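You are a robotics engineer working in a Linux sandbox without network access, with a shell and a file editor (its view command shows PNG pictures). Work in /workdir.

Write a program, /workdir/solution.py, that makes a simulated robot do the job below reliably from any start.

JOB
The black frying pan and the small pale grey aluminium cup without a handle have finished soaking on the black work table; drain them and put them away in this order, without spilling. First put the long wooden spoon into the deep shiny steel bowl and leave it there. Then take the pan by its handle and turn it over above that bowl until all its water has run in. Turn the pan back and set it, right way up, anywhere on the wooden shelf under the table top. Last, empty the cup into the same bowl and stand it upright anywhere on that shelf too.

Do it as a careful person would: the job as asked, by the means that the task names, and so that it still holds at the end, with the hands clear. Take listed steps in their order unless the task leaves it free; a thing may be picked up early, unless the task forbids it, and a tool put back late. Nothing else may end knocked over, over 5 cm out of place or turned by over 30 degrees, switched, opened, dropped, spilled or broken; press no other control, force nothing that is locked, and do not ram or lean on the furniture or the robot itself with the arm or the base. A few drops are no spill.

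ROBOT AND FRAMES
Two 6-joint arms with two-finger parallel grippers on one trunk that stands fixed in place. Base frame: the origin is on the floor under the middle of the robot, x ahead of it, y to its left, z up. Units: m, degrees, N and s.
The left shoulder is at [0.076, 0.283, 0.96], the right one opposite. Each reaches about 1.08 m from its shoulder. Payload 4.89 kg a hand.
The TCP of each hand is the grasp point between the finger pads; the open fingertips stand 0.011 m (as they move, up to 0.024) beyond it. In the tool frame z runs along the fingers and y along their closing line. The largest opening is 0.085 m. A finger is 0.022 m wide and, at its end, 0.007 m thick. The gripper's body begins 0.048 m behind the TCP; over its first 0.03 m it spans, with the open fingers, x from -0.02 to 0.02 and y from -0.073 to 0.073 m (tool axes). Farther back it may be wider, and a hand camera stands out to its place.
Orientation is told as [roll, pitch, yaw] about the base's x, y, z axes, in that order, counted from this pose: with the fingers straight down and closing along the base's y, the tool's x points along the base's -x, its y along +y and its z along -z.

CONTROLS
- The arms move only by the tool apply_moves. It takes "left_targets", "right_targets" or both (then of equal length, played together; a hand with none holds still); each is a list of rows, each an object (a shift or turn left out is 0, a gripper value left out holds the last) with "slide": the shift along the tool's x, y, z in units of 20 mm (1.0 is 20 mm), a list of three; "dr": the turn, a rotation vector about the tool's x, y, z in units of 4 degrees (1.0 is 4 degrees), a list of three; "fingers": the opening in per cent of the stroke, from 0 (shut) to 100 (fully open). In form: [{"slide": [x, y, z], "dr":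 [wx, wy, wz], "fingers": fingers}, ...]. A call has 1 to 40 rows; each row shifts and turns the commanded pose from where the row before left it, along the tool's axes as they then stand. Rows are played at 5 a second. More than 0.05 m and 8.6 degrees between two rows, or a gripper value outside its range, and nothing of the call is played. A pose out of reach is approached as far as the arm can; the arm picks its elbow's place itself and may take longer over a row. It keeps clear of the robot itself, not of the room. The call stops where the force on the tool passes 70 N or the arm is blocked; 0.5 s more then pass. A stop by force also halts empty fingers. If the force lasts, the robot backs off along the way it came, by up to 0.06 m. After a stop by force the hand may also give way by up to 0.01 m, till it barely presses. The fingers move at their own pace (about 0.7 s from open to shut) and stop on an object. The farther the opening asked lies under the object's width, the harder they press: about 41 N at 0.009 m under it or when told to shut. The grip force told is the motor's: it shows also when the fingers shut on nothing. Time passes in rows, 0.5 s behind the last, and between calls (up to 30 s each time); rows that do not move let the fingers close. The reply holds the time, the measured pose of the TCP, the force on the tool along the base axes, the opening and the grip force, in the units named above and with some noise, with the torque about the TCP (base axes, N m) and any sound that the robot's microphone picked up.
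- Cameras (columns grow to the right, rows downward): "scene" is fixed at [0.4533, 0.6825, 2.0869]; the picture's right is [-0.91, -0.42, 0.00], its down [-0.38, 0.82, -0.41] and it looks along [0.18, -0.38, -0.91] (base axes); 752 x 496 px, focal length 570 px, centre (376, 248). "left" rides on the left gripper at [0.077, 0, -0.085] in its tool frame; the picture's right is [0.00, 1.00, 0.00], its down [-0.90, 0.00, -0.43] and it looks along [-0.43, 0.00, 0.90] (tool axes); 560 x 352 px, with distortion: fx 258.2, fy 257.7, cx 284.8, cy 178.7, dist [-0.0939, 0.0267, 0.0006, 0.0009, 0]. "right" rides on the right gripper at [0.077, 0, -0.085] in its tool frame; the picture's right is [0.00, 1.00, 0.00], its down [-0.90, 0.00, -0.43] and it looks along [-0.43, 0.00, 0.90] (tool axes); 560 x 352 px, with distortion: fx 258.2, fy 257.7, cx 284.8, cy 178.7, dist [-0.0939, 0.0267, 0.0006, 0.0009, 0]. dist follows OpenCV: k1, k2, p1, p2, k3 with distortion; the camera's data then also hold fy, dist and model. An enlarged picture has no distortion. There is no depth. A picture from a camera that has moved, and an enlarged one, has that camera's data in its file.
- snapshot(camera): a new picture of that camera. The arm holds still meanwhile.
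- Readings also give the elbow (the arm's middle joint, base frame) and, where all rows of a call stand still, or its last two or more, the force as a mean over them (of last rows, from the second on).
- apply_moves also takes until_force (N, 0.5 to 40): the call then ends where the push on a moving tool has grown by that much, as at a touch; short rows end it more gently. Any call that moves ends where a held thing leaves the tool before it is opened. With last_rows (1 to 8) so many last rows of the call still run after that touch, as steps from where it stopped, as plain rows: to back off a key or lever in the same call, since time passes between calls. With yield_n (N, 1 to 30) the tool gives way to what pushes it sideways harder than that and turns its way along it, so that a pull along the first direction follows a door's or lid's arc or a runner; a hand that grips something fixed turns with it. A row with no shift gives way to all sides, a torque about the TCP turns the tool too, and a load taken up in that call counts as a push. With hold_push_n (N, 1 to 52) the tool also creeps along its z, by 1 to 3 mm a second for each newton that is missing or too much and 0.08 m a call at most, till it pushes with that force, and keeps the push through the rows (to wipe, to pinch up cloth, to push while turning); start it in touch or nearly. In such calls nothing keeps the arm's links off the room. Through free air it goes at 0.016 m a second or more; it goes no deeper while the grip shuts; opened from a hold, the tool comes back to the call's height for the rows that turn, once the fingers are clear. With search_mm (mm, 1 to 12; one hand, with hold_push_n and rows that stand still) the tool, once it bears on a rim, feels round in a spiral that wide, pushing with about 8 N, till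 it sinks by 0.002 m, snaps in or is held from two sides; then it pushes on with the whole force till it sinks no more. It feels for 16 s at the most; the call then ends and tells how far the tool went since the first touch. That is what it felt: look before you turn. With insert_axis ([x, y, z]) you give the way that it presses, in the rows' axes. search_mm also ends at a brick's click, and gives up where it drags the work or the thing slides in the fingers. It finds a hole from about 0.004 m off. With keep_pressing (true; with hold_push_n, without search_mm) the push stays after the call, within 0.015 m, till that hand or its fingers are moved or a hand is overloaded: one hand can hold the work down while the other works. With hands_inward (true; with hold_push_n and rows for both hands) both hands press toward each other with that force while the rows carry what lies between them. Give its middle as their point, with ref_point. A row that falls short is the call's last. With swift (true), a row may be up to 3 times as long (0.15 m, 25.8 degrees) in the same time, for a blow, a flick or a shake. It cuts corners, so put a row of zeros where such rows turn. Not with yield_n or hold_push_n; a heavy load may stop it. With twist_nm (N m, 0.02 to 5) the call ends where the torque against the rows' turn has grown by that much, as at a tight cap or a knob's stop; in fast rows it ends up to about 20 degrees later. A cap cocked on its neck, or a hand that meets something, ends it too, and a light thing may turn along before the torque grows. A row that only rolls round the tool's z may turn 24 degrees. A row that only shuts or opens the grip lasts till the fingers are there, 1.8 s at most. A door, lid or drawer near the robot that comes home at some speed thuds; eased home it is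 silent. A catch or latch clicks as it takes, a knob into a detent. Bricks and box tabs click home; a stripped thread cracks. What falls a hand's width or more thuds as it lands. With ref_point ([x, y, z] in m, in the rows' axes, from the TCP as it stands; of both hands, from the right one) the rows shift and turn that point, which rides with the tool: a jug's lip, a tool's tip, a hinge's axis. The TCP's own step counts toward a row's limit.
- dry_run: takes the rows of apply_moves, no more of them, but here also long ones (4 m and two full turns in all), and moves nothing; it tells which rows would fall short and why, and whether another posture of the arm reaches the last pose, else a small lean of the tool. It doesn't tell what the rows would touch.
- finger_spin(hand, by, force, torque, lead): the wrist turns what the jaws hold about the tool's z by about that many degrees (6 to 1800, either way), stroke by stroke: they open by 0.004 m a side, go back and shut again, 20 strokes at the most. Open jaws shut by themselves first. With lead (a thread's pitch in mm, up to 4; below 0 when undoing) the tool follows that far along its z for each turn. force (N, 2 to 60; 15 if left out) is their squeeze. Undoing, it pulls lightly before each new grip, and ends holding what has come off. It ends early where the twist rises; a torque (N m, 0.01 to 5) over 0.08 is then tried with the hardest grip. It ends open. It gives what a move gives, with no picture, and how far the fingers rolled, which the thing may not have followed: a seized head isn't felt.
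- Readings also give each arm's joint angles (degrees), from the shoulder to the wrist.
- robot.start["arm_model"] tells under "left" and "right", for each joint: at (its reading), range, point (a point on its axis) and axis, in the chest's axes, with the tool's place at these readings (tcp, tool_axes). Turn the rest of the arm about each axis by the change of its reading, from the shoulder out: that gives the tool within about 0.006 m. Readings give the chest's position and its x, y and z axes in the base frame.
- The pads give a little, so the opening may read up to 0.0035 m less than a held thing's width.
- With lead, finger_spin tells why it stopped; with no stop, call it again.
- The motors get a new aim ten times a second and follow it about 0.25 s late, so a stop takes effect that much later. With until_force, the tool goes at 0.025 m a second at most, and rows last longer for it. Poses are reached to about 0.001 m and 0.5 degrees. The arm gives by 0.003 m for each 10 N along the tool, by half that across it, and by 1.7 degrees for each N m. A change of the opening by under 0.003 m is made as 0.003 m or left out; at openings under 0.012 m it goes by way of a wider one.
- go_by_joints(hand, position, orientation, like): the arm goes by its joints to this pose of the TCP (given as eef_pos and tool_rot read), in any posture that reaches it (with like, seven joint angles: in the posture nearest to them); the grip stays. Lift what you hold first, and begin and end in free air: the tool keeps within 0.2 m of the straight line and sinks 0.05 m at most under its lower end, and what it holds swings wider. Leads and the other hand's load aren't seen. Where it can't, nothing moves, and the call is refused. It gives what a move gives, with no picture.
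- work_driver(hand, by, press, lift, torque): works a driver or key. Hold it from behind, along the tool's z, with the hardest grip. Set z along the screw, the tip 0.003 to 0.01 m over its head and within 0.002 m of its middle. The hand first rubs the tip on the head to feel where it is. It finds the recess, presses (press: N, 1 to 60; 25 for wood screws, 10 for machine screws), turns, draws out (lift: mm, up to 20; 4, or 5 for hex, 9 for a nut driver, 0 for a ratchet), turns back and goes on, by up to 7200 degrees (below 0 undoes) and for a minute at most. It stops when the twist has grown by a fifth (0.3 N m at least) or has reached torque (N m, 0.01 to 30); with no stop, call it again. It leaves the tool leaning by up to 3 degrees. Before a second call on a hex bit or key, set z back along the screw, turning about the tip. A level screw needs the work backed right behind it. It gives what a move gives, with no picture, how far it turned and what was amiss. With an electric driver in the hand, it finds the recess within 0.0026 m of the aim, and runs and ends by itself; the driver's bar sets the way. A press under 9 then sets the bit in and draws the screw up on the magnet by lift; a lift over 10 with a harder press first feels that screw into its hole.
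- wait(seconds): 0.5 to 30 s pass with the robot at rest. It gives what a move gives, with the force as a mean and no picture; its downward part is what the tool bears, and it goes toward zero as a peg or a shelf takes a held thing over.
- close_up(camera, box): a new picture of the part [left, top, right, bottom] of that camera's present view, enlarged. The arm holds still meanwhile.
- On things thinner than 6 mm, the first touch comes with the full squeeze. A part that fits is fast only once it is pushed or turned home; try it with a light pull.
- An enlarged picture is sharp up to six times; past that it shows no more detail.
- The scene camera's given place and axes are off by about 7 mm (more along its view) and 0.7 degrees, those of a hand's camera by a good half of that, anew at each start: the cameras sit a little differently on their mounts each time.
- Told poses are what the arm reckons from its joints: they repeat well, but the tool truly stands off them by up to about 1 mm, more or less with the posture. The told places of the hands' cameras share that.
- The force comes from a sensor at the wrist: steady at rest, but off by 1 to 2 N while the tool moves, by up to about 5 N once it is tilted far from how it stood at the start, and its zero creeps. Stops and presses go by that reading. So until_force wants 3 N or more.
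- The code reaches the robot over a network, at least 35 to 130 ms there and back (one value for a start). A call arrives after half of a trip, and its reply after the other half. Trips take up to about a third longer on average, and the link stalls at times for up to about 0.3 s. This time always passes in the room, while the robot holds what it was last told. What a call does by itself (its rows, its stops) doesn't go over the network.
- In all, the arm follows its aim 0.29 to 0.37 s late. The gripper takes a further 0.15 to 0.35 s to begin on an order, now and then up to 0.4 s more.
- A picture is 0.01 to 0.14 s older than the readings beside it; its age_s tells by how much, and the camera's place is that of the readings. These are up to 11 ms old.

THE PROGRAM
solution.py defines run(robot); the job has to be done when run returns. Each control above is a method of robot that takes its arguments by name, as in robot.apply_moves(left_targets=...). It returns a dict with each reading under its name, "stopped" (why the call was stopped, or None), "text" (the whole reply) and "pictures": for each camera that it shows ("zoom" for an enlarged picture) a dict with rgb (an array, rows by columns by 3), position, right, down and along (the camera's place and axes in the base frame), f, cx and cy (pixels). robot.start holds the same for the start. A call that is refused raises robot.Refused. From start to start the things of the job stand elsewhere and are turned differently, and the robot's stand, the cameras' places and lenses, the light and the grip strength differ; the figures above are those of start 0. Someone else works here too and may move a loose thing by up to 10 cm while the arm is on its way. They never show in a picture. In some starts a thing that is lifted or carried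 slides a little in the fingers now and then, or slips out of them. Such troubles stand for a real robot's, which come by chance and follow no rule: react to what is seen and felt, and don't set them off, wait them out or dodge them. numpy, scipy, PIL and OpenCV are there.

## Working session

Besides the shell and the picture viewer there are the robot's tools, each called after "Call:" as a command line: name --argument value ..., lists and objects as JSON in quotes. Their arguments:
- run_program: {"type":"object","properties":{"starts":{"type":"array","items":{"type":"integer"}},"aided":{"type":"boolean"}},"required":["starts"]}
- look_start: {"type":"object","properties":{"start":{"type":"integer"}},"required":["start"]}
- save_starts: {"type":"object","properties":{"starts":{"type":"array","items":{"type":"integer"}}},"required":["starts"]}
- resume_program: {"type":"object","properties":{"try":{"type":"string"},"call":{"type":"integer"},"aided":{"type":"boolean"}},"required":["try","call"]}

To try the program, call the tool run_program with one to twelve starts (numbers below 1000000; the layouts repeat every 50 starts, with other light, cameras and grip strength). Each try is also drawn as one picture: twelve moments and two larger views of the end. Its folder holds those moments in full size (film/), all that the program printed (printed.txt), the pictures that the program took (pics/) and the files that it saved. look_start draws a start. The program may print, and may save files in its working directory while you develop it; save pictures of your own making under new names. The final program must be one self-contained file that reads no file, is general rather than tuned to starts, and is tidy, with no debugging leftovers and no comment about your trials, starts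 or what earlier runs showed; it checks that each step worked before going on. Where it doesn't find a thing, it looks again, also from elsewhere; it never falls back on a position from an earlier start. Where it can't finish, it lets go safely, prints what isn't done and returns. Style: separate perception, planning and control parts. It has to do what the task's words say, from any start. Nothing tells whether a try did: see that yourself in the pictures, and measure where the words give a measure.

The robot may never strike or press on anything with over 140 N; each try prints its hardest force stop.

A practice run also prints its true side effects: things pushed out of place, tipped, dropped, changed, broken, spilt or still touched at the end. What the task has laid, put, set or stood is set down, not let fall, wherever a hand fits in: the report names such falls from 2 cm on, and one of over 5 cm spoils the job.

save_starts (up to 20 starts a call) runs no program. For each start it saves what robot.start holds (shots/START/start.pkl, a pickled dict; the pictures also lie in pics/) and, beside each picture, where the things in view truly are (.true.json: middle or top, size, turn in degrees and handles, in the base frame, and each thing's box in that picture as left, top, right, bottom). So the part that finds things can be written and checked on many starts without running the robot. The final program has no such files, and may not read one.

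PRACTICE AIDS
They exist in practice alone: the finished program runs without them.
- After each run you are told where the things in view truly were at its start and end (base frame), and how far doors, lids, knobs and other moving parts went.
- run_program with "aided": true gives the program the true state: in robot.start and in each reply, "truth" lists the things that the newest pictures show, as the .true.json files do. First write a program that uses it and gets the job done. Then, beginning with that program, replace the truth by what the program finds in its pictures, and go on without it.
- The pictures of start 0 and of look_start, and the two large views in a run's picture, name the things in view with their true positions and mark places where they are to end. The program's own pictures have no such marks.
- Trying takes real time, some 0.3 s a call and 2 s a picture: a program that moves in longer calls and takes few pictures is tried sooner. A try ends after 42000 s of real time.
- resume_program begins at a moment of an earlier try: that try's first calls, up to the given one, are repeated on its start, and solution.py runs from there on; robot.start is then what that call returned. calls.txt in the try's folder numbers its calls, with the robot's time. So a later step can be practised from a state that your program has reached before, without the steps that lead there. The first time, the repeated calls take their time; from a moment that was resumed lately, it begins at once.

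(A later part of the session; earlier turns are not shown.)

```bash
cd /workdir; cat src/d_plan.py src/e_control.py
```

```text
# ================================================================================================
# Planning: grips and motions. A grip is the tool's pose in the frame of the thing it holds.
# ================================================================================================
AMPLE = 0.05
SPOON_HOLD, SPOON_LEAN = 0.22, 48.0
# By roll angle: how high the lip must be over the bowl's rim for the vessel and the hand to clear it,
# and when each angle is reached, so that the water runs in a thin, even stream.
LIP_OVER_BOWL = {'pan': ((0, 20, 40, 90, 140), (0.068, 0.052, 0.032, 0.03, 0.045)),
                 'cup': ((0, 45, 60, 90, 120), (0.1, 0.07, 0.064, 0.048, 0.048))}
ROLL_TIMES = {'pan': ((0, 10, 20, 26, 36, 60, 125, 140), (0, 3, 11, 14.5, 17.5, 20.4, 22.8, 23.8)),
              'cup': ((0, 20, 50, 75, 110, 120), (0, 1.4, 4.4, 6.2, 7.4, 8))}


def best(what, options, margin, cost=lambda option: 0.0, least=0.008):
    """The option that leaves most room, up to an ample margin, at least cost."""
    rated = [(margin(option), option) for option in options]
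    rated = [(min(room, AMPLE) - cost(option), option) for room, option in rated if room >= least]
    if not rated:
        raise Trouble(f'there is no room to {what}')
    return max(rated, key=lambda pair: pair[0])[1]


def load_of(vessel, grip):
    return carry_points(inverse(grip), outline(vessel))


def pan_pinch(lean):
    """From above on the handle. It can't bear the pan, but slides and turns it on the table."""
    return shift(*handle_point(0.18)) @ turn(Y, -lean) @ turn(Z, 180) @ FINGERS_DOWN


def pan_grip(slant=39.0, rise=28.0):
    """Slantwise on the handle, so that its end bears on the gripper's body and the pan can't droop."""
    handle = shift(*handle_point(0.185)) @ turn(Y, -HANDLE_SLOPE)
    return handle @ turn(X, -rise) @ turn(Z, -slant) @ turn(Y, -90) @ turn(Z, -90) @ shift(z=-0.005)


def cup_grip(dip=15.0):
    """From the side, camera on top, low down where the cup is narrow enough for the jaws."""
    return shift(z=0.035 - CUP.height) @ turn(Y, dip - 90) @ turn(Z, 180) @ FINGERS_DOWN @ shift(z=-0.005)


def pouring_poses(vessel, bowl, angle, rolls, side=1):
    """Poses of a vessel that rolls about its lip (on its +y or -y side), which stays low over the bowl's middle."""
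    rolls = np.asarray(rolls, float)
    tilted = turn(X, -side * rolls) @ shift(y=-side * vessel.radius)
    height = np.interp(rolls, *LIP_OVER_BOWL[vessel.name])
    return shift(*place(bowl)) @ turn(Z, angle) @ shift(0, -side * 0.015, height) @ tilted


def spoon_in_bowl(bowl, angle):
    """The spoon with its tip just over the bowl's bottom and its shaft just over the rim."""
    return shift(*place(bowl)) @ turn(Z, angle) @ shift(-0.025, 0, 0.012 - BOWL.height) @ turn(Y, -SPOON_LEAN)


def corner(pose, near=0.0):
    """A level pose as (x, y, z, heading), with the heading that lies within half a turn of near."""
    return np.r_[place(pose), (heading(pose) - near + 180) % 360 - 180 + near]


class Planner:
    """Chooses among ways to do each step by the room that they leave."""
    PAN_HEADING = -200.0

    def __init__(self, arm, room):
        self.arm, self.room = arm, room
        self.edge = self.shelf = None

    def transit(self, start, goal, load=None, ignore=()):
        """Path through free air: direct, else over the things, else round the table's edge."""
        ways = [[]] + [[moved(start, rise * Z), moved(goal, rise * Z)] for rise in (0.08, 0.16)]
        if min(place(start)[2], place(goal)[2]) < TABLE_TOP:
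            for back, y, low in product((0.13, 0.2), (0.3, 0.5, 0.7), (0.6, 0.7)):
                gates = [shift(self.edge - back, y, z) @ turn(Y, -10) @ FINGERS_DOWN for z in (low, 1.2)]
                ways.append(gates if place(start)[2] < place(goal)[2] else gates[::-1])
        needed = min(AMPLE, self.room.margin(np.array([start, goal]), load, ignore)) - 0.01
        rated = []
        for way in ways:
            path = self.arm.joint_path(start, *way, goal)
            rated.append((self.room.margin(sampled(path, 25), load, ignore), path))
            if rated[-1][0] >= needed:
                return path
        margin, path = max(rated, key=lambda pair: pair[0])
        if margin < 0.008:
            raise Trouble('there is no free way for the arm')
        return path

    def pour_margin(self, vessel, grip, bowl, angle, side=1):
        rolls = np.linspace(0, ROLL_TIMES[vessel.name][0][-1], 9)
        return self.room.margin(pouring_poses(vessel, bowl, angle, rolls, side) @ grip, load_of(vessel, grip),
                                ignore=('pan', vessel.name), load_ignores=('bowl',))

    def pan_pour(self, grip, bowl):
        """Heading of the pan's handle while it pours."""
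        return best('turn the pan over', np.arange(-240.0, -169, 10), lambda angle: self.pour_margin(PAN, grip, bowl, angle),
                    lambda angle: abs(angle - self.PAN_HEADING) * 1e-4)

    def spoon_place(self, spoon, bowl, cup):
        """Grip for the spoon and the way it leans in the bowl: out of the pan's way and not over the cup."""
        def margin(option):
            flip, angle = option
            grip, goal = spoon_grip(flip), spoon_in_bowl(bowl, angle)
            taking = self.room.margin(np.array([spoon @ grip, goal @ grip]), ignore=('spoon', 'pan', 'bowl'))
            return min(taking, pan_room[angle], cup_room[angle])

        def spoon_grip(flip):
            return shift(SPOON_HOLD) @ turn(Z, flip) @ FINGERS_DOWN
        pan_room, cup_room, angles = {}, {}, np.arange(-180.0, 180, 15)
        for angle in angles:
            self.room.add_spoon(spoon_in_bowl(bowl, angle) @ turn(Y, 5))
            pan_room[angle] = max(self.pour_margin(PAN, pan_grip(), bowl, turn_to) for turn_to in (-230, -210, -190))
            cup_room[angle] = 0.01 + self.room.obstacles['spoon'](place(cup) + 0.1 * Z) / 4
        del self.room.obstacles['spoon']
        flip, angle = best('lean the spoon in the bowl', product((0, 180), angles), margin,
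                           lambda option: abs(option[1] + 20) * 1e-4 - option[0] * 1e-5)
        return spoon_grip(flip), angle

    def pan_slide(self, pan, bowl):
        """Grip and corners to slide the pan to a free spot and turn its handle toward the robot."""
        start = corner(pan, -60)
        x = self.edge + PAN.foot_radius + 0.01
        y = max(start[1], place(bowl)[1] + BOWL.radius + HANDLE_END + 0.06, self.shelf.right + 0.62)
        way = y - start[1]
        corners = [start, [x, start[1] + 0.1 * way, start[2], start[3]], [x, start[1] + 0.5 * way, start[2], start[3] - 12],
                   [x, y, start[2], min(start[3] - 45, -45)], [x, y, start[2], -110], [x, y, start[2], -178]]
        ignore = ('pan', 'low things')
        lean = best('slide the pan', (11, 20, 30),
                    lambda lean: self.room.margin(sampled(level_path(corners, pan_pinch(lean)), 20), ignore=ignore),
                    lambda lean: lean * 1e-3)
        return pan_pinch(lean), corners

    def shelf_spot(self, vessel, grip, headings):
        """Where the vessel is to stand on the shelf, as (x, y, z, heading)."""
        def margin(spot):
            poses = level_path([spot, spot + [0, 0, 0.04, 0], spot + [-0.1, 0, 0.05, 0]], grip)
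            return self.room.margin(sampled(poses, 3), load_of(vessel, grip), (vessel.name,), ('shelf',))
        x = self.shelf.front + vessel.foot_radius + 0.035
        spots = [np.array([x, y, SHELF_TOP + vessel.height, angle]) for angle in headings
                 for y in np.arange(self.shelf.right + vessel.radius, self.shelf.left - vessel.radius, 0.02)]
        rated = [(margin(spot), spot) for spot in spots]
        return best(f'stand the {vessel.name} on the shelf', rated, lambda pair: pair[0], lambda pair: -0.1 * pair[0])[1]

    def shelf_route(self, vessel, grip, start, spot):
        """Corners from over the table, round its edge, to just over the spot on the shelf."""
        def corners(option):
            back, y, angle, rise = option
            x, goal = self.edge - vessel.radius - back, spot + [0, 0, 0.025, 0]
            angle += spot[3]
            return [start, [x, y, start[2] + 0.02, angle], [x, y, start[2] - 0.1, angle], [x, y, spot[2] + rise, angle],
                    goal + [-0.1, 0, 0.025, 0], goal]

        def margin(option):
            poses = sampled(level_path(corners(option), grip), 30)
            return self.room.margin(poses, load_of(vessel, grip), (vessel.name,), ('shelf', 'bowl'))
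        options = product((0.06, 0.1), (0.45, 0.55, 0.65), (-35, -20, 0, 20), (0.1, 0.18))
        return corners(best(f'bring the {vessel.name} to the shelf', options, margin))

    def cup_approach(self, cup):
        """Heading from which the hand comes at the cup."""
        def margin(angle):
            grasp = shift(*place(cup)) @ turn(Z, angle) @ cup_grip()
            poses = np.array([grasp @ shift(z=-0.09), grasp, moved(grasp, 0.06 * Z), moved(grasp, 0.12 * Z)])
            return self.room.margin(poses, ignore=('cup', 'table'))
        return best('reach the cup', np.arange(-80.0, 81, 10), margin, lambda angle: abs(angle) * 5e-5)

    def cup_pour(self, grip, start, bowl):
        """Side of the cup that pours, and corners that bring it from just over the table to the bowl."""
        def corners(option):
            side, angle, back = option
            goal = corner(pouring_poses(CUP, bowl, angle, [0], side)[0])
            high = np.r_[start[:2], goal[2] + 0.01, start[3]]
            return [start, high, (high + goal) / 2 - [back, 0, 0, 0], goal]

        def margin(option):
            way = self.room.margin(sampled(level_path(corners(option), grip), 16)[1:], load_of(CUP, grip), ('cup', 'table'))
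            return min(way + 0.01, self.pour_margin(CUP, grip, bowl, option[1], option[0]))
        options = product((1, -1), np.arange(-60.0, 61, 15), (0.0, 0.12))
        option = best('empty the cup', options, margin, lambda option: abs(option[1] - start[3]) * 5e-5 + option[2] * 0.02)
        return option[0], corners(option)


# ================================================================================================
# Control
# ================================================================================================
@dataclass(frozen=True)
class Pace:
    """Top speed (m/s), top rate of turn (degrees/s) and the time taken to reach them."""
    speed: float
    turning: float
    ramp: float


BRISK = Pace(0.22, 38, 0.5)
CAREFUL = Pace(0.07, 20, 0.6)
CARRYING = Pace(0.2, 34, 0.9)
STEADY = Pace(0.07, 12, 2.0)
SLIDING = Pace(0.04, 12, 1.6)
CREEPING = Pace(0.01, 4, 1.2)
ROWS_PER_SECOND, ROWS_PER_CALL, STROKE = 5, 40, 0.085


def timed(path, pace):
    """Cut a path into runs of poses, one for each call, that start and end gently."""
    fractions = np.linspace(0, 1, 200)
    shifts, turns = steps(path(fractions))
    clock = np.r_[0, np.cumsum(np.maximum(np.linalg.norm(shifts, axis=1) / pace.speed,
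                                          np.linalg.norm(turns, axis=1) / pace.turning) + 1e-6)]
    calls = int(np.ceil(clock[-1] / (ROWS_PER_CALL / ROWS_PER_SECOND - pace.ramp)))
    share = clock[-1] / calls
    ramp = min(pace.ramp, np.sqrt(share * pace.ramp))
    count = min(ROWS_PER_CALL, int(np.ceil((max(share, ramp) + ramp) * ROWS_PER_SECOND)))
    time = (np.arange(count) + 0.5) / ROWS_PER_SECOND
    progress = np.cumsum(np.sin(np.pi / 2 * np.minimum(1, np.minimum(time, time[::-1]) / ramp)) ** 2)
    return [path(np.interp((call + progress / progress[-1]) * share, clock, fractions)) for call in range(calls)]


class Hand:
    """One arm with its gripper and camera."""

    def __init__(self, robot, side):
        self.robot, self.side = robot, side
        self.reading = robot.start
        self.aim = self.pose
        self.loaded = False

    def read(self, name):
        return np.array(self.reading[f'{self.side}_{name}'])

    @property
    def pose(self):
        pose = shift(*self.read('eef_pos'))
        pose[:3, :3] = Rotation.from_euler('xyz', self.read('tool_rot'), degrees=True).as_matrix()
        return pose @ FINGERS_DOWN

    @property
    def opening(self):
        return float(self.read('opening'))

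    def play(self, poses, opening=None, **options):
        """One row for each pose; tells whether all were played. A loaded arm sags, so its rows start from its aim."""
        shifts, turns = steps(np.concatenate([[self.aim if self.loaded else self.pose], poses]))
        rows = [{'slide': (a / 0.02).tolist(), 'dr': (b / 4).tolist()} for a, b in zip(shifts, turns)]
        if opening is not None:
            rows[0]['fingers'] = 100 * opening / STROKE
        self.reading = self.robot.apply_moves(**{f'{self.side}_targets': rows}, **options)
        self.aim = self.pose if self.reading['stopped'] else poses[-1]
        return not self.reading['stopped']

    def play_all(self, poses, opening=None):
        for first in range(0, len(poses), ROWS_PER_CALL):
            if not self.play(poses[first:first + ROWS_PER_CALL], opening):
                raise Trouble(f'the {self.side} arm was stopped: {self.reading["stopped"]}')
        distance, angle = difference(self.aim, self.pose)
        if distance > 0.025 or angle > 7:
            self.aim = self.pose
            raise Trouble(f'the {self.side} arm fell short of its goal')

    def follow(self, path, pace, opening=None):
        for poses in timed(path, pace):
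            self.play_all(poses, opening)

    def go(self, goal, pace, opening=None):
        self.follow(straight(self.aim, goal), pace, opening)

    def go_by_joints(self, goal, joints):
        angles = Rotation.from_matrix((goal @ FINGERS_DOWN)[:3, :3]).as_euler('xyz', degrees=True)
        self.reading = self.robot.go_by_joints(hand=self.side, position=place(goal).tolist(),
                                               orientation=angles.tolist(), like=np.insert(joints, 2, 0).tolist())
        self.aim = self.pose
        if self.reading['stopped']:
            raise Trouble(f'the {self.side} arm was stopped: {self.reading["stopped"]}')

    def lower_to_touch(self, depth, force):
        """Sink until the push has grown by this force; tells whether it did."""
        drops = np.linspace(0, depth, int(np.ceil(depth / 0.003)) + 1)[1:]
        return not self.play(shift(z=-drops) @ self.aim, until_force=force)

    def set_opening(self, opening):
        row = {'fingers': 100 * opening / STROKE}
        self.reading = self.robot.apply_moves(**{f'{self.side}_targets': [row]})

    def grip(self, opening=0.0):
        self.set_opening(opening)
        self.loaded = True

    def release(self, opening):
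        self.set_opening(opening)
        self.loaded = False

    def holds(self, least, most):
        return least < self.opening < most and self.read('grasp_force') > 5

    def bears(self):
        """The downward force on the tool at rest."""
        self.reading = self.robot.wait(seconds=0.5)
        return -self.read('mean force')[2]

    def picture(self):
        return View(self.robot.snapshot(camera=self.side)['pictures'][self.side])
```

```bash
cd /workdir; cat dev/base.py dev/x4.py dev/two.py dev/offl.py; cat /tmp/t6.py
```

```text
import os, time, pickle, sys
from types import SimpleNamespace as NS
np.set_printoptions(suppress=True, precision=3, linewidth=200)
class Woke(BaseException): pass
class Watch:
    """Dev wrapper: logs calls and aborts when the water wakes."""
    def __init__(s, robot, guard=True):
        s.r=robot; s.start=robot.start; s.Refused=robot.Refused; s.t=robot.start['t']; s.guard=guard; s.n=0; s.truth={}; s.verbose=False; s.awake=False; s.note(robot.start)
    def note(s,rep):
        for t in rep.get('truth',[]): s.truth[t['name'].split()[-1]]=t
    def __getattr__(s,name):
        def call(**kw):
            t0=time.time(); rep=getattr(s.r,name)(**kw); real=time.time()-t0; s.n+=1; s.note(rep)
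            if 't' in rep:
                sim=rep['t']-s.t; s.t=rep['t']; s.last=rep
                slow=real>25+9*sim
                if s.verbose or rep.get('stopped') or slow!=s.awake:
                    print(f'  #{s.n} {name} t={s.t:.1f} real={real:.0f} sim={sim:.1f}',np.array(rep['left_eef_pos']),'F',rep['left_wrist_force'],'T',rep['left_wrist_torque'],'op',rep['left_opening'],rep.get('stopped') or '',flush=True)
                s.awake=slow
                if slow and s.guard: raise Woke()
            return rep
        return call
def start_number(): return int(os.getcwd().split('start')[-1].split('_')[0])
def true_pose(t):
    n=t['name'].split()[-1]; c=np.array(t['centre'])
    if n=='pan':
        h=np.array(t['handles'][0]); a=np.degrees(np.arctan2(h[1]-c[1],h[0]-c[0])); return shift(c[0],c[1],0.976)@turn(Z,a)@shift(-0.088)
    if n=='spoon':
        h=np.array(t['handles'][0]); a=np.degrees(np.arctan2(h[1]-c[1],h[0]-c[0])); return shift(*c)@turn(Z,a)@shift(-0.1495,0,0.001)
    return shift(c[0],c[1],t['foot_top_z'][1])
def brief(t): return f"{t['name'].split()[-1]} c{t['centre']} yaw{t['yaw']} tilt{t['tilt']} z{t['foot_top_z']} h{t.get('handles')}"
from scipy.interpolate import PchipInterpolator
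class View:
    def __init__(s,p): s.p=p
# slant, rise, reach, time scale of the pour
VAR={0:(35,90,0.17,1.0),50:(35,90,0.17,0.6),100:(35,90,0.17,0.4),150:(35,90,0.17,1.0),200:(35,90,0.163,0.6)}
CAMERA=shift(0.077,0,-0.085); CAMERA[:3,:3]=np.array([[0,1,0],[-np.cos(0.4456),0,-np.sin(0.4456)],[-np.sin(0.4456),0,np.cos(0.4456)]]).T
def looking(eye,target,up=Z):
    a=np.array(target,float)-eye; a/=np.linalg.norm(a); r=np.cross(a,up); r/=np.linalg.norm(r); p=shift(*eye); p[:3,:3]=np.array([r,np.cross(a,r),a]).T; return p@inverse(CAMERA)
def grip_of(slant,rise,reach,depth=0.005):
    handle = shift(*handle_point(reach)) @ turn(Y, -HANDLE_SLOPE)
    return handle @ turn(X, -rise) @ turn(Z, -slant) @ turn(Y, -90) @ turn(Z, -90) @ shift(z=-depth)
def pouring_poses(vessel, bowl, angle, rolls, side=1):
    rolls = np.asarray(rolls, float)
    tilted = turn(X, -side * rolls) @ shift(y=-side * vessel.radius)
    height = PchipInterpolator((0,20,40,90,140),(0.068,0.046,0.028,0.03,0.045))(rolls)
    ahead = PchipInterpolator((0,30,90,140),(0.003,0.003,-0.01,-0.01))(rolls)
    return shift(*place(bowl)) @ turn(Z, angle) @ shift(0, side*ahead, height) @ tilted
ROLL_TIMES['pan']=((0,10,20,26,36,60,90,100),(0,3,11,14.5,17.5,20.4,22.8,24))
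def run(robot):
    try: main(Watch(robot))
    except Woke: print('WOKE')
    except Trouble as e: print('TROUBLE',e)
def main(w):
    slant,rise,reach,scale=VAR[start_number()]; print('variant',slant,rise,reach,scale); over=0.001
    L=Hand(w,'left'); R=Hand(w,'right'); A=ArmModel(w.start); room=Room(A); P=Planner(A,room)
    R.go(shift(0.35,-0.3,1.3)@FINGERS_DOWN,BRISK)
    L.follow(P.transit(L.aim,shift(0.62,0.3,1.35)@turn(Y,8)@FINGERS_DOWN),BRISK); L.picture()
    pan,bowl,cup,spoon=(true_pose(w.truth[n]) for n in('pan','bowl','cup','spoon')); off=round(place(pan)[1]-0.5,1)
    R.go(looking(place(bowl)+[-0.22,-0.36,0.22],place(bowl)),BRISK); R.picture()
    P.edge=0.57; P.shelf=NS(front=0.73,right=0.12+off,left=1.06+off,taken=[((0.85,0.68+off),(1.15,1.05+off))]); room.add_table(0.57); room.add_shelf(P.shelf)
    for v,p in((PAN,pan),(BOWL,bowl),(CUP,cup)): room.add_vessel(v,p)
    G=shift(SPOON_HOLD)@turn(Z,180)@FINGERS_DOWN; lean=-45; g=spoon@G
    G,lean=P.spoon_place(spoon,bowl,cup); g=spoon@G; print(lean)
    L.follow(P.transit(L.aim,moved(g,0.08*Z)),BRISK,0.045); L.picture(); L.go(g,CAREFUL); L.grip(); L.go(moved(g,0.08*Z),CAREFUL); L.picture()
    goal=spoon_in_bowl(bowl,lean)@G
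    L.follow(A.joint_path(L.aim,moved(g,0.25*Z),moved(goal,0.2*Z),moved(goal,0.12*Z)),CARRYING); L.picture(); L.go(goal,CAREFUL); L.lower_to_touch(0.012,3); L.release(0.04); L.go(L.aim@shift(z=-0.07),CAREFUL); L.picture(); print(brief(w.truth['spoon']))
    room.add_spoon(spoon_in_bowl(bowl,lean)@turn(Y,5))
    G,cs=P.pan_slide(pan,bowl); g=pan@G
    L.follow(P.transit(L.aim,g@shift(z=-0.08),ignore=('low things',)),BRISK,0.05); L.picture(); L.go(g,CAREFUL); L.grip(); print('pinched',L.opening,L.read('grasp_force'),L.read('wrist_force'))
    cs[0]=corner(L.aim@inverse(G)); cs[-1][3]=-195; L.follow(level_path(cs,G),SLIDING); L.release(0.05); want=L.pose@inverse(G); L.go(L.aim@shift(z=-0.1),CAREFUL); L.picture()
    pan=true_pose(w.truth['pan']); print('slid',corner(want),corner(pan)); room.add_vessel(PAN,pan)
    G=grip_of(slant,rise,reach); out=(pan@turn(Y,-HANDLE_SLOPE)@turn(X,-rise))[:3,:3]@-Y; g=moved(pan@G,-over*out)
    L.follow(A.joint_path(L.aim,moved(g,0.06*out+0.02*Z),moved(g,0.06*out)),BRISK,0.045); L.picture()
    w.verbose=True; w.guard=False
    L.go(moved(g,0.012*out),CAREFUL); L.go(g,CREEPING); L.set_opening(0.032); L.grip()
    ref=None
    def rel(tag):
        nonlocal ref
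        L.picture(); t=w.truth['pan']; pts=carry_points(inverse(L.pose@inverse(G)),np.array([t['centre'],t['handles'][0]]))
        if ref is None: ref=pts; print(tag,pts.ravel())
        print(tag,((pts-ref)*1000).round(1).ravel(),t['tilt'],t['foot_top_z'],L.read('grasp_force'),'err',np.array(difference(L.aim,L.pose)),flush=True)
    def see():
        R.picture(); w.close_up(camera='right',box=[170,90,390,230])
    rel('gripped'); g=L.aim
    L.go(moved(g,0.012*Z),CREEPING); rel('12')
    L.go(moved(g,0.03*Z),CREEPING); rel('30')
    a=-215; goal=corner(pouring_poses(PAN,bowl,a,[0])[0],-200); now=corner(L.aim@inverse(G),-200)
    L.follow(level_path([now,np.r_[now[:2],goal[2],now[3]]+[0,-0.03,0.01,0],goal+[0,0.1,0.01,0],goal],G),STEADY); rel('bowl'); see()
    t0=time.time()
    rolls,times=ROLL_TIMES['pan']; times=np.array(times)*scale; times[-2:]=times[-3]+np.array([2.0,3.0])
    tt=np.arange(0.2,times[-1]+0.01,0.2); rr=PchipInterpolator(np.r_[-0.01,times,times[-1]+0.01],np.r_[0,rolls,rolls[-1]])(tt); poses=pouring_poses(PAN,bowl,a,rr)@G
    for i in range(0,len(poses),20):
        L.play_all(poses[i:i+20]); rel(f'roll{rr[i:i+20][-1]:.0f}'); see()
    L.bears(); see()
    L.follow(lambda f:pouring_poses(PAN,bowl,a,100-100*f)@G,Pace(0.15,25,1.0)); rel('back'); see()
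    for k in range(4):
        w.wait(seconds=3)
        if not w.awake: break
    see(); w.snapshot(camera='scene'); print('real',time.time()-t0); print(brief(w.truth['spoon']))
exec(open('/workdir/dev/offl.py').read())
np.set_printoptions(suppress=True,precision=3,linewidth=220)
st=pickle.load(open('/workdir/shots/0/start.pkl','rb'))
ARM={s:ArmModel(st,s) for s in('left','right')}
def hgrip(reach,alpha,cam,rho=0,depth=0.005):
    """alpha: direction in which the hand lies, from the handle's own direction, about the pan's up. cam +1: tool y up"""
    handle=shift(*handle_point(reach))@turn(Y,-HANDLE_SLOPE)
    return handle@turn(X,rho)@turn(Z,alpha)@turn(Y,-90)@turn(Z,-90*cam)@shift(z=-depth)
def tip(bowl,psi,th,lam):
    """tilt by th toward the lip that lies lam round from the nose"""
    th=np.asarray(th,float)
    h=np.interp(th,(0,20,40,90,140),(0.068,0.046,0.03,0.03,0.045))
    return shift(*bowl,1.029)@turn(Z,psi+lam)@shift(z=h)@turn(Y,-th)@shift(0.14)@turn(Z,-lam)
def jm(A,poses,full=False):
    q=A.joints(poses); m=np.minimum(q-A.limits[:,0],A.limits[:,1]-q); m[:,2]=np.minimum(m[:,2],q[:,2]-12)
    m=np.minimum(m.min(1),90-np.abs(np.abs(q[:,4])-90)-8)*0.002
    if full:
        l=A.links(q,poses)
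        for a,b in (('hand','fore'),('hand','upper'),('hand','base'),('wrist','upper'),('wrist','base')):
            d=np.linalg.norm(l[a][0][:,:,None]-l[b][0][:,None],axis=-1)-l[a][1][:,None]-l[b][1]; m=np.minimum(m,d.min((1,2)))
    return m
GR=[((0,s*0.017,z),0.012) for s in(1,-1) for z in(0.008,-0.012,-0.032)]+[((0,s*0.04,-0.055),0.02) for s in(1,-1)]+[((0,s*0.042,-0.085),0.018) for s in(1,-1)]+[((0.08,0,-0.097),0.02),((-0.042,0,-0.102),0.022)]+[((0,0,z),0.04) for z in(-0.105,-0.14,-0.175,-0.21,-0.245,-0.28,-0.3)]
GP=np.array([g[0] for g in GR]); GRAD=np.array([g[1] for g in GR])
def wrapq(A,q): mid=A.limits.mean(1); return (q-mid+180)%360-180+mid
def gaps(a,ra,b,rb): return (np.linalg.norm(a[:,:,None]-b[:,None],axis=-1)-ra[:,None]-rb).min((1,2))
def arm_eval(A,poses,obst):
    q=wrapq(A,A.joints(poses)); m=np.minimum(q-A.limits[:,0],A.limits[:,1]-q); m[:,2]=np.minimum(m[:,2],q[:,2]-12)
    m=np.minimum(m.min(1),90-np.abs(np.abs(q[:,4])-90)-10)*0.002
    l=A.links(q,poses); l['hand']=(carry_points(poses,GP),GRAD)
    for a,b in (('hand','fore'),('hand','upper'),('hand','base'),('wrist','upper'),('wrist','base')): m=np.minimum(m,gaps(*l[a],*l[b]))
    pts=np.concatenate([l[n][0] for n in('upper','fore','wrist','hand')],1); rad=np.concatenate([l[n][1] for n in('upper','fore','wrist','hand')])
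    for o in obst: m=np.minimum(m,(o(pts)-rad).min(1))
    keep=np.r_[0:14:2,14:24:2,24:32,44:len(rad)]
    return q,m,np.concatenate([pts[:,keep],l['base'][0]],1).astype(np.float32),np.r_[rad[keep],l['base'][1]].astype(np.float32)
def pan_gap(G):
    p=carry_points(G,GP); o=np.vstack([ring(0.14,0,90),ring(0.12,-0.024,90)]); d=(np.linalg.norm(p[:,None]-o,axis=-1).min(1)-GRAD)[6:].min()
    h=np.array([handle_point(r) for r in np.linspace(0.15,0.31,30)]); return d,(np.linalg.norm(p[10:,None]-h,axis=-1).min(1)-GRAD[10:]-0.012).min()
def usage(P,GL,GRt,rl=0.17,rf=0.297,F=20.5):
    g=-P[:,2,:3]; ax=turn(Y,-HANDLE_SLOPE)[:3,0]; t=np.cross(ax,GL[:3,1]); W=8.8
    help_=0.033*F*abs(t@GRt[:3,1])+0.1
    lat=np.maximum(W*(rf-0.028)*np.abs(g@t)-help_,0.0)/(rf-rl)
    return np.hypot(lat,W*(g@ax)/2)/(0.8*F)
import pickle,time,json,glob,sys
for f in ('a_head','c_model','d_plan'): exec(open(f'/workdir/src/{f}.py').read())
from types import SimpleNamespace as NS
def layout(k):
    T={}
    for f in glob.glob(f'/workdir/shots/{k}/pics/*.true.json'):
        for t in json.load(open(f))['things']: T[t['name'].split()[-1]]=t
    return T
def setup(k):
    st=pickle.load(open(f'/workdir/shots/{k}/start.pkl','rb')); A=ArmModel(st,"left"); T=layout(k)
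    off=round(T['pan']['centre'][1]-0.5,1) if 'pan' in T else round(T['spoon']['centre'][1]-0.5,1)
    room=Room(A); P=Planner(A,room); P.edge=0.57; P.shelf=NS(front=0.73,right=0.12+off,left=1.06+off,taken=[((0.85,0.68+off),(1.15,1.05+off))])
    room.add_table(0.57); room.add_shelf(P.shelf)
    pan=shift(0.73,0.5+off,0.976); bowl=shift(*T['bowl']['centre'][:2],1.029); cup=shift(*T['cup']['centre'][:2],1.008)
    spoon=shift(0.731,0.35+off,0.985)@turn(Z,90)
    for v,p in((PAN,pan),(BOWL,bowl),(CUP,cup)): room.add_vessel(v,p)
    return st,A,room,P,off,pan,bowl,cup,spoon
def worst(m): k=min(m,key=m.get); return f'{m[k]:.3f}({k})'
exec(open('/workdir/dev/two.py').read())
from multiprocessing import Pool
PS=np.arange(170,301,10.); LA=np.arange(-90,91,15.); TH=np.arange(0,136,15.)
bowls=[(0.65,0.23),(0.71,0.12),(0.81,0.22)]
room=Room(None); room.add_table(0.57)
LG=[(al,cam,fl) for al in(-40,-55,-70,-90) for cam in(1,-1) for fl in(0,1)]
RG=[(al,cam,rho,fl) for al,rho in((-60,0),(-30,0),(0,0),(30,0),(60,0),(90,0),(0,90),(25,90),(-20,90),(0,45),(0,-45)) for cam in(1,-1) for fl in(0,1)]
LG=[g for g in LG if pan_gap(hgrip(0.17,*g[:2]))[0]>0.002 and pan_gap(hgrip(0.17,*g[:2]))[1]>-0.008]; print(LG)
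def work(b):
    P=np.concatenate([tip(b,ps,TH,la) for ps in PS for la in LA]); sh=(len(PS),len(LA),len(TH))
    obst=list(room.obstacles.values())+[drum(np.r_[b,1.029],0.085)]
    pm=room.obstacles['tall things'](carry_points(P,outline(PAN))).min(1)
    EL={};ER={}
    for g in LG: ARM['left'].flipped=g[2]; EL[g]=arm_eval(ARM['left'],P@hgrip(0.17,*g[:2]),obst)
    for g in RG: ARM['right'].flipped=g[3]; ER[g]=arm_eval(ARM['right'],P@hgrip(0.297,*g[:3]),obst)
    out={}
    for gl in LG:
      for gr in RG:
        A,B=hgrip(0.17,*gl[:2]),hgrip(0.297,*gr[:3])
        if gaps(carry_points(A,GP)[None],GRAD,carry_points(B,GP)[None],GRAD)[0]<0.004: continue
        ok=(EL[gl][1]>0.01)&(ER[gr][1]>0.01)&(pm>0.01); i=np.flatnonzero(ok)
        if len(i)<10: continue
        ok[i]=gaps(EL[gl][2][i],EL[gl][3],ER[gr][2][i],ER[gr][3])>0.015
        u=np.where(ok,usage(P,A,B),9).reshape(sh); q=np.c_[EL[gl][0],ER[gr][0]].reshape(sh+(12,))
        c=u[:,:,0]; best_=[]
        for k in range(1,len(TH)):
            n=np.full(c.shape,9.)
            cp=np.pad(c,1,constant_values=9); qp=np.pad(q[:,:,k-1],((1,1),(1,1),(0,0)))
            for di in range(3):
              for dj in range(3):
                s=(slice(di,di+sh[0]),slice(dj,dj+sh[1])); n=np.minimum(n,np.where(np.abs(qp[s]-q[:,:,k]).max(-1)<50,cp[s],9))
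            c=np.maximum(n,u[:,:,k]); j=np.unravel_index(c.argmin(),c.shape); best_.append((c.min(),PS[j[0]],LA[j[1]]))
        out[gl,gr]=best_
    return out
with Pool(2) as p: res=p.map(work,bowls)
pickle.dump(res,open('/tmp/res6.pkl','wb'))
for k,name in((4,75),(7,120),(8,135)):
    print('theta',name)
    rows=[(max(r[key][k][0] for r in res),key) for key in res[0] if all(key in r for r in res)]
    for u,key in sorted(rows)[:22]:
        if u<9: print(f'{u:.2f}',key,[tuple(np.round(r[key][k],2).tolist()) for r in res])
```

View /workdir/start0/pics/000_scene.png

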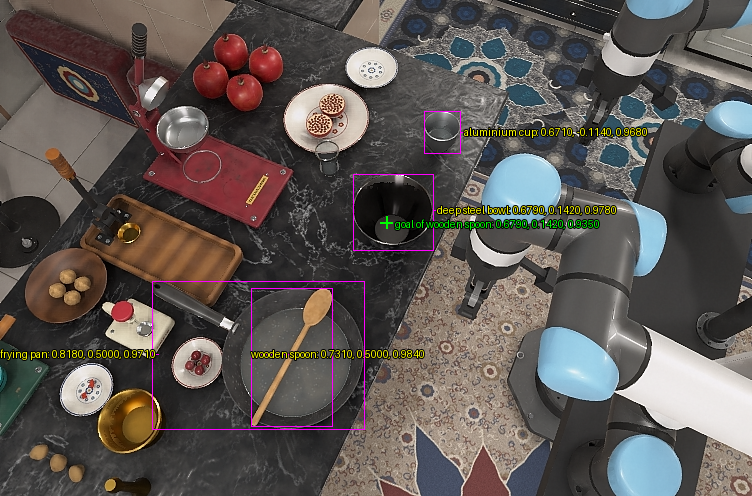

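```bash
cd /workdir; ls runs/016_start100 runs/016_start100/pics runs/016_start100/film; cat runs/016_start100/printed.txt | cut -c1-220; cat shots/0/pics/000_scene.true.json | python3 -c "
import json,sys
d=json.load(sys.stdin)
for t in d['things']: print(t)
print([k for k in d])"
```

```text
runs/016_start100:
calls.txt
film
film.png
pics
printed.txt
solution.py

runs/016_start100/film:
00_0s.png
01_10s.png
02_27s.png
03_34s.png
04_56s.png
05_64s.png
06_83s.png
07_89s.png
08_106s.png
09_112s.png
10_133s.png
11_133s.png

runs/016_start100/pics:
000_left.json
000_left.png
000_right.json
000_right.png
000_scene.json
000_scene.png
003_left.json
003_left.png
006_right.json
006_right.png
008_left.json
008_left.png
013_left.json
013_left.png
016_left.json
016_left.png
022_left.json
022_left.png
025_left.json
025_left.png
036_left.json
036_left.png
039_left.json
039_left.png
045_left.json
045_left.png
048_left.json
048_left.png
050_left.json
050_left.png
055_left.json
055_left.png
056_right.json
056_right.png
057_zoom.json
057_zoom.png
059_left.json
059_left.png
060_right.json
060_right.png
061_zoom.json
061_zoom.png
064_left.json
064_left.png
065_right.json
065_right.png
066_zoom.json
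066_zoom.png
068_left.json
068_left.png
069_right.json
069_right.png
070_zoom.json
070_zoom.png
072_right.json
072_right.png
073_zoom.json
073_zoom.png
variant 35 90 0.17 0.4
-45.0
spoon c[0.73, 0.091, 1.035] yaw134.0 tilt44 z[0.925, 1.145] h[[0.761, 0.059, 1.074]]
pinched 0.0241 34.2 [ 0.5 -0.1  1.1]
slid [  0.679   0.74    0.977 165.219] [  0.679   0.746   0.976 166.924]
  #31 apply_moves t=85.3 real=8 sim=2.2 [0.512 0.784 0.99 ] F [-0.4, -0.3, -0.3] T [0.08, -0.08, 0.06] op 0.0446 
  #32 apply_moves t=88.7 real=10 sim=3.4 [0.509 0.785 0.98 ] F [-1.3, 0.6, 3.6] T [0.1, 0.27, -0.02] op 0.0446 
  #33 apply_moves t=90.0 real=4 sim=1.3 [0.509 0.786 0.98 ] F [-2.2, 0.6, 3.5] T [0.1, 0.2, 0.0] op 0.0317 
  #34 apply_moves t=91.5 real=4 sim=1.5 [0.509 0.785 0.98 ] F [-0.8, 0.3, 3.1] T [0.1, 0.31, -0.03] op 0.0248 
gripped [ 0.088 -0.001 -0.005  0.248 -0.     0.013]
gripped [0. 0. 0. 0. 0. 0.] 1 [0.926, 1.016] 33.8 err [0.002 0.401]
  #36 apply_moves t=94.9 real=9 sim=3.4 [0.51  0.785 0.988] F [-1.0, 0.1, -10.3] T [0.32, 1.15, 0.03] op 0.0248 
12 [ 0.6  0.3  0.1  0.6 -1.   0.5] 1 [0.927, 1.025] 33.6 err [0.003 2.401]
  #38 apply_moves t=99.8 real=12 sim=4.9 [0.509 0.785 1.008] F [-0.8, 0.4, -10.1] T [0.31, 1.06, -0.01] op 0.0248 
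30 [ 0.3  0.4 -0.   0.4 -0.6  0.4] 1 [0.952, 1.048] 33.8 err [0.    0.309]
  #40 apply_moves t=106.2 real=15 sim=6.4 [0.564 0.594 1.111] F [-0.5, -0.3, -10.9] T [0.63, 1.01, 0.06] op 0.0248 
  #41 apply_moves t=112.5 real=16 sim=6.3 [0.615 0.354 1.101] F [0.0, -0.2, -10.5] T [0.71, 1.0, -0.02] op 0.0248 
bowl [ 0.2  0.4  0.4 -0.3 -0.1  0.4] 1 [1.046, 1.141] 34.0 err [0.001 0.34 ]
  #45 apply_moves t=117.6 real=73 sim=5.1 [0.611 0.348 1.125] F [-0.8, -0.6, -10.5] T [0.86, 0.91, 0.09] op 0.0248 
roll19 [ 0.4 -0.1 -0.2  0.2  0.3  0.3] 19 [1.028, 1.209] 34.2 err [0.001 0.379]
  #49 apply_moves t=122.7 real=115 sim=5.1 [0.58  0.305 1.177] F [0.7, -1.0, -10.9] T [0.79, 0.88, 0.17] op 0.0248 
roll57 [-0.4  4.1 -1.7 -0.5 -4.8 -0.2] 56 [1.024, 1.317] 33.7 err [0.001 0.651]
  #53 apply_moves t=126.7 real=77 sim=4.0 [0.528 0.229 1.198] F [-0.6, -1.3, -10.3] T [1.01, 0.53, 0.38] op 0.0281 
roll100 [ 18.2  25.8  45.8 -10.4 -16.8 -55.3] 135 [0.96, 1.376] 34.5 err [0.001 0.282]
  #57 wait t=128.2 real=20 sim=1.5 [0.528 0.228 1.199] F [-0.2, -2.3, -9.0] T [0.91, -0.35, 0.06] op 0.0256 
  #60 apply_moves t=133.4 real=100 sim=5.2 [0.615 0.352 1.113] F [-0.2, -1.4, -1.3] T [0.15, -0.15, 0.15] op 0.0 stopped in row 22 (left hand): the held thing left the tool; the commanded pose is now the measured one
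TROUBLE the left arm was stopped: stopped in row 22 (left hand): the held thing left the tool; the commanded pose is now the measured one
{'name': 'wooden spoon', 'centre': [0.731, 0.5, 0.984], 'size': [0.299, 0.048, 0.016], 'yaw': -90.0, 'tilt': 12, 'foot_top_z': [0.969, 0.999], 'handles': [[0.732, 0.559, 0.983]], 'box': [251, 288, 332, 426]}
{'name': 'deep steel bowl', 'centre': [0.679, 0.142, 0.978], 'size': [0.17, 0.17, 0.101], 'yaw': 111.0, 'tilt': 0, 'foot_top_z': [0.928, 1.029], 'box': [353, 174, 433, 250]}
{'name': 'frying pan', 'centre': [0.818, 0.5, 0.971], 'size': [0.456, 0.28, 0.086], 'yaw': 0.0, 'tilt': 0, 'foot_top_z': [0.928, 1.014], 'handles': [[0.977, 0.5, 0.992]], 'box': [152, 281, 364, 429]}
{'name': 'aluminium cup', 'centre': [0.671, -0.114, 0.968], 'size': [0.084, 0.084, 0.08], 'yaw': -49.0, 'tilt': 0, 'foot_top_z': [0.928, 1.008], 'box': [424, 111, 460, 153]}
['time_s', 'things']
```

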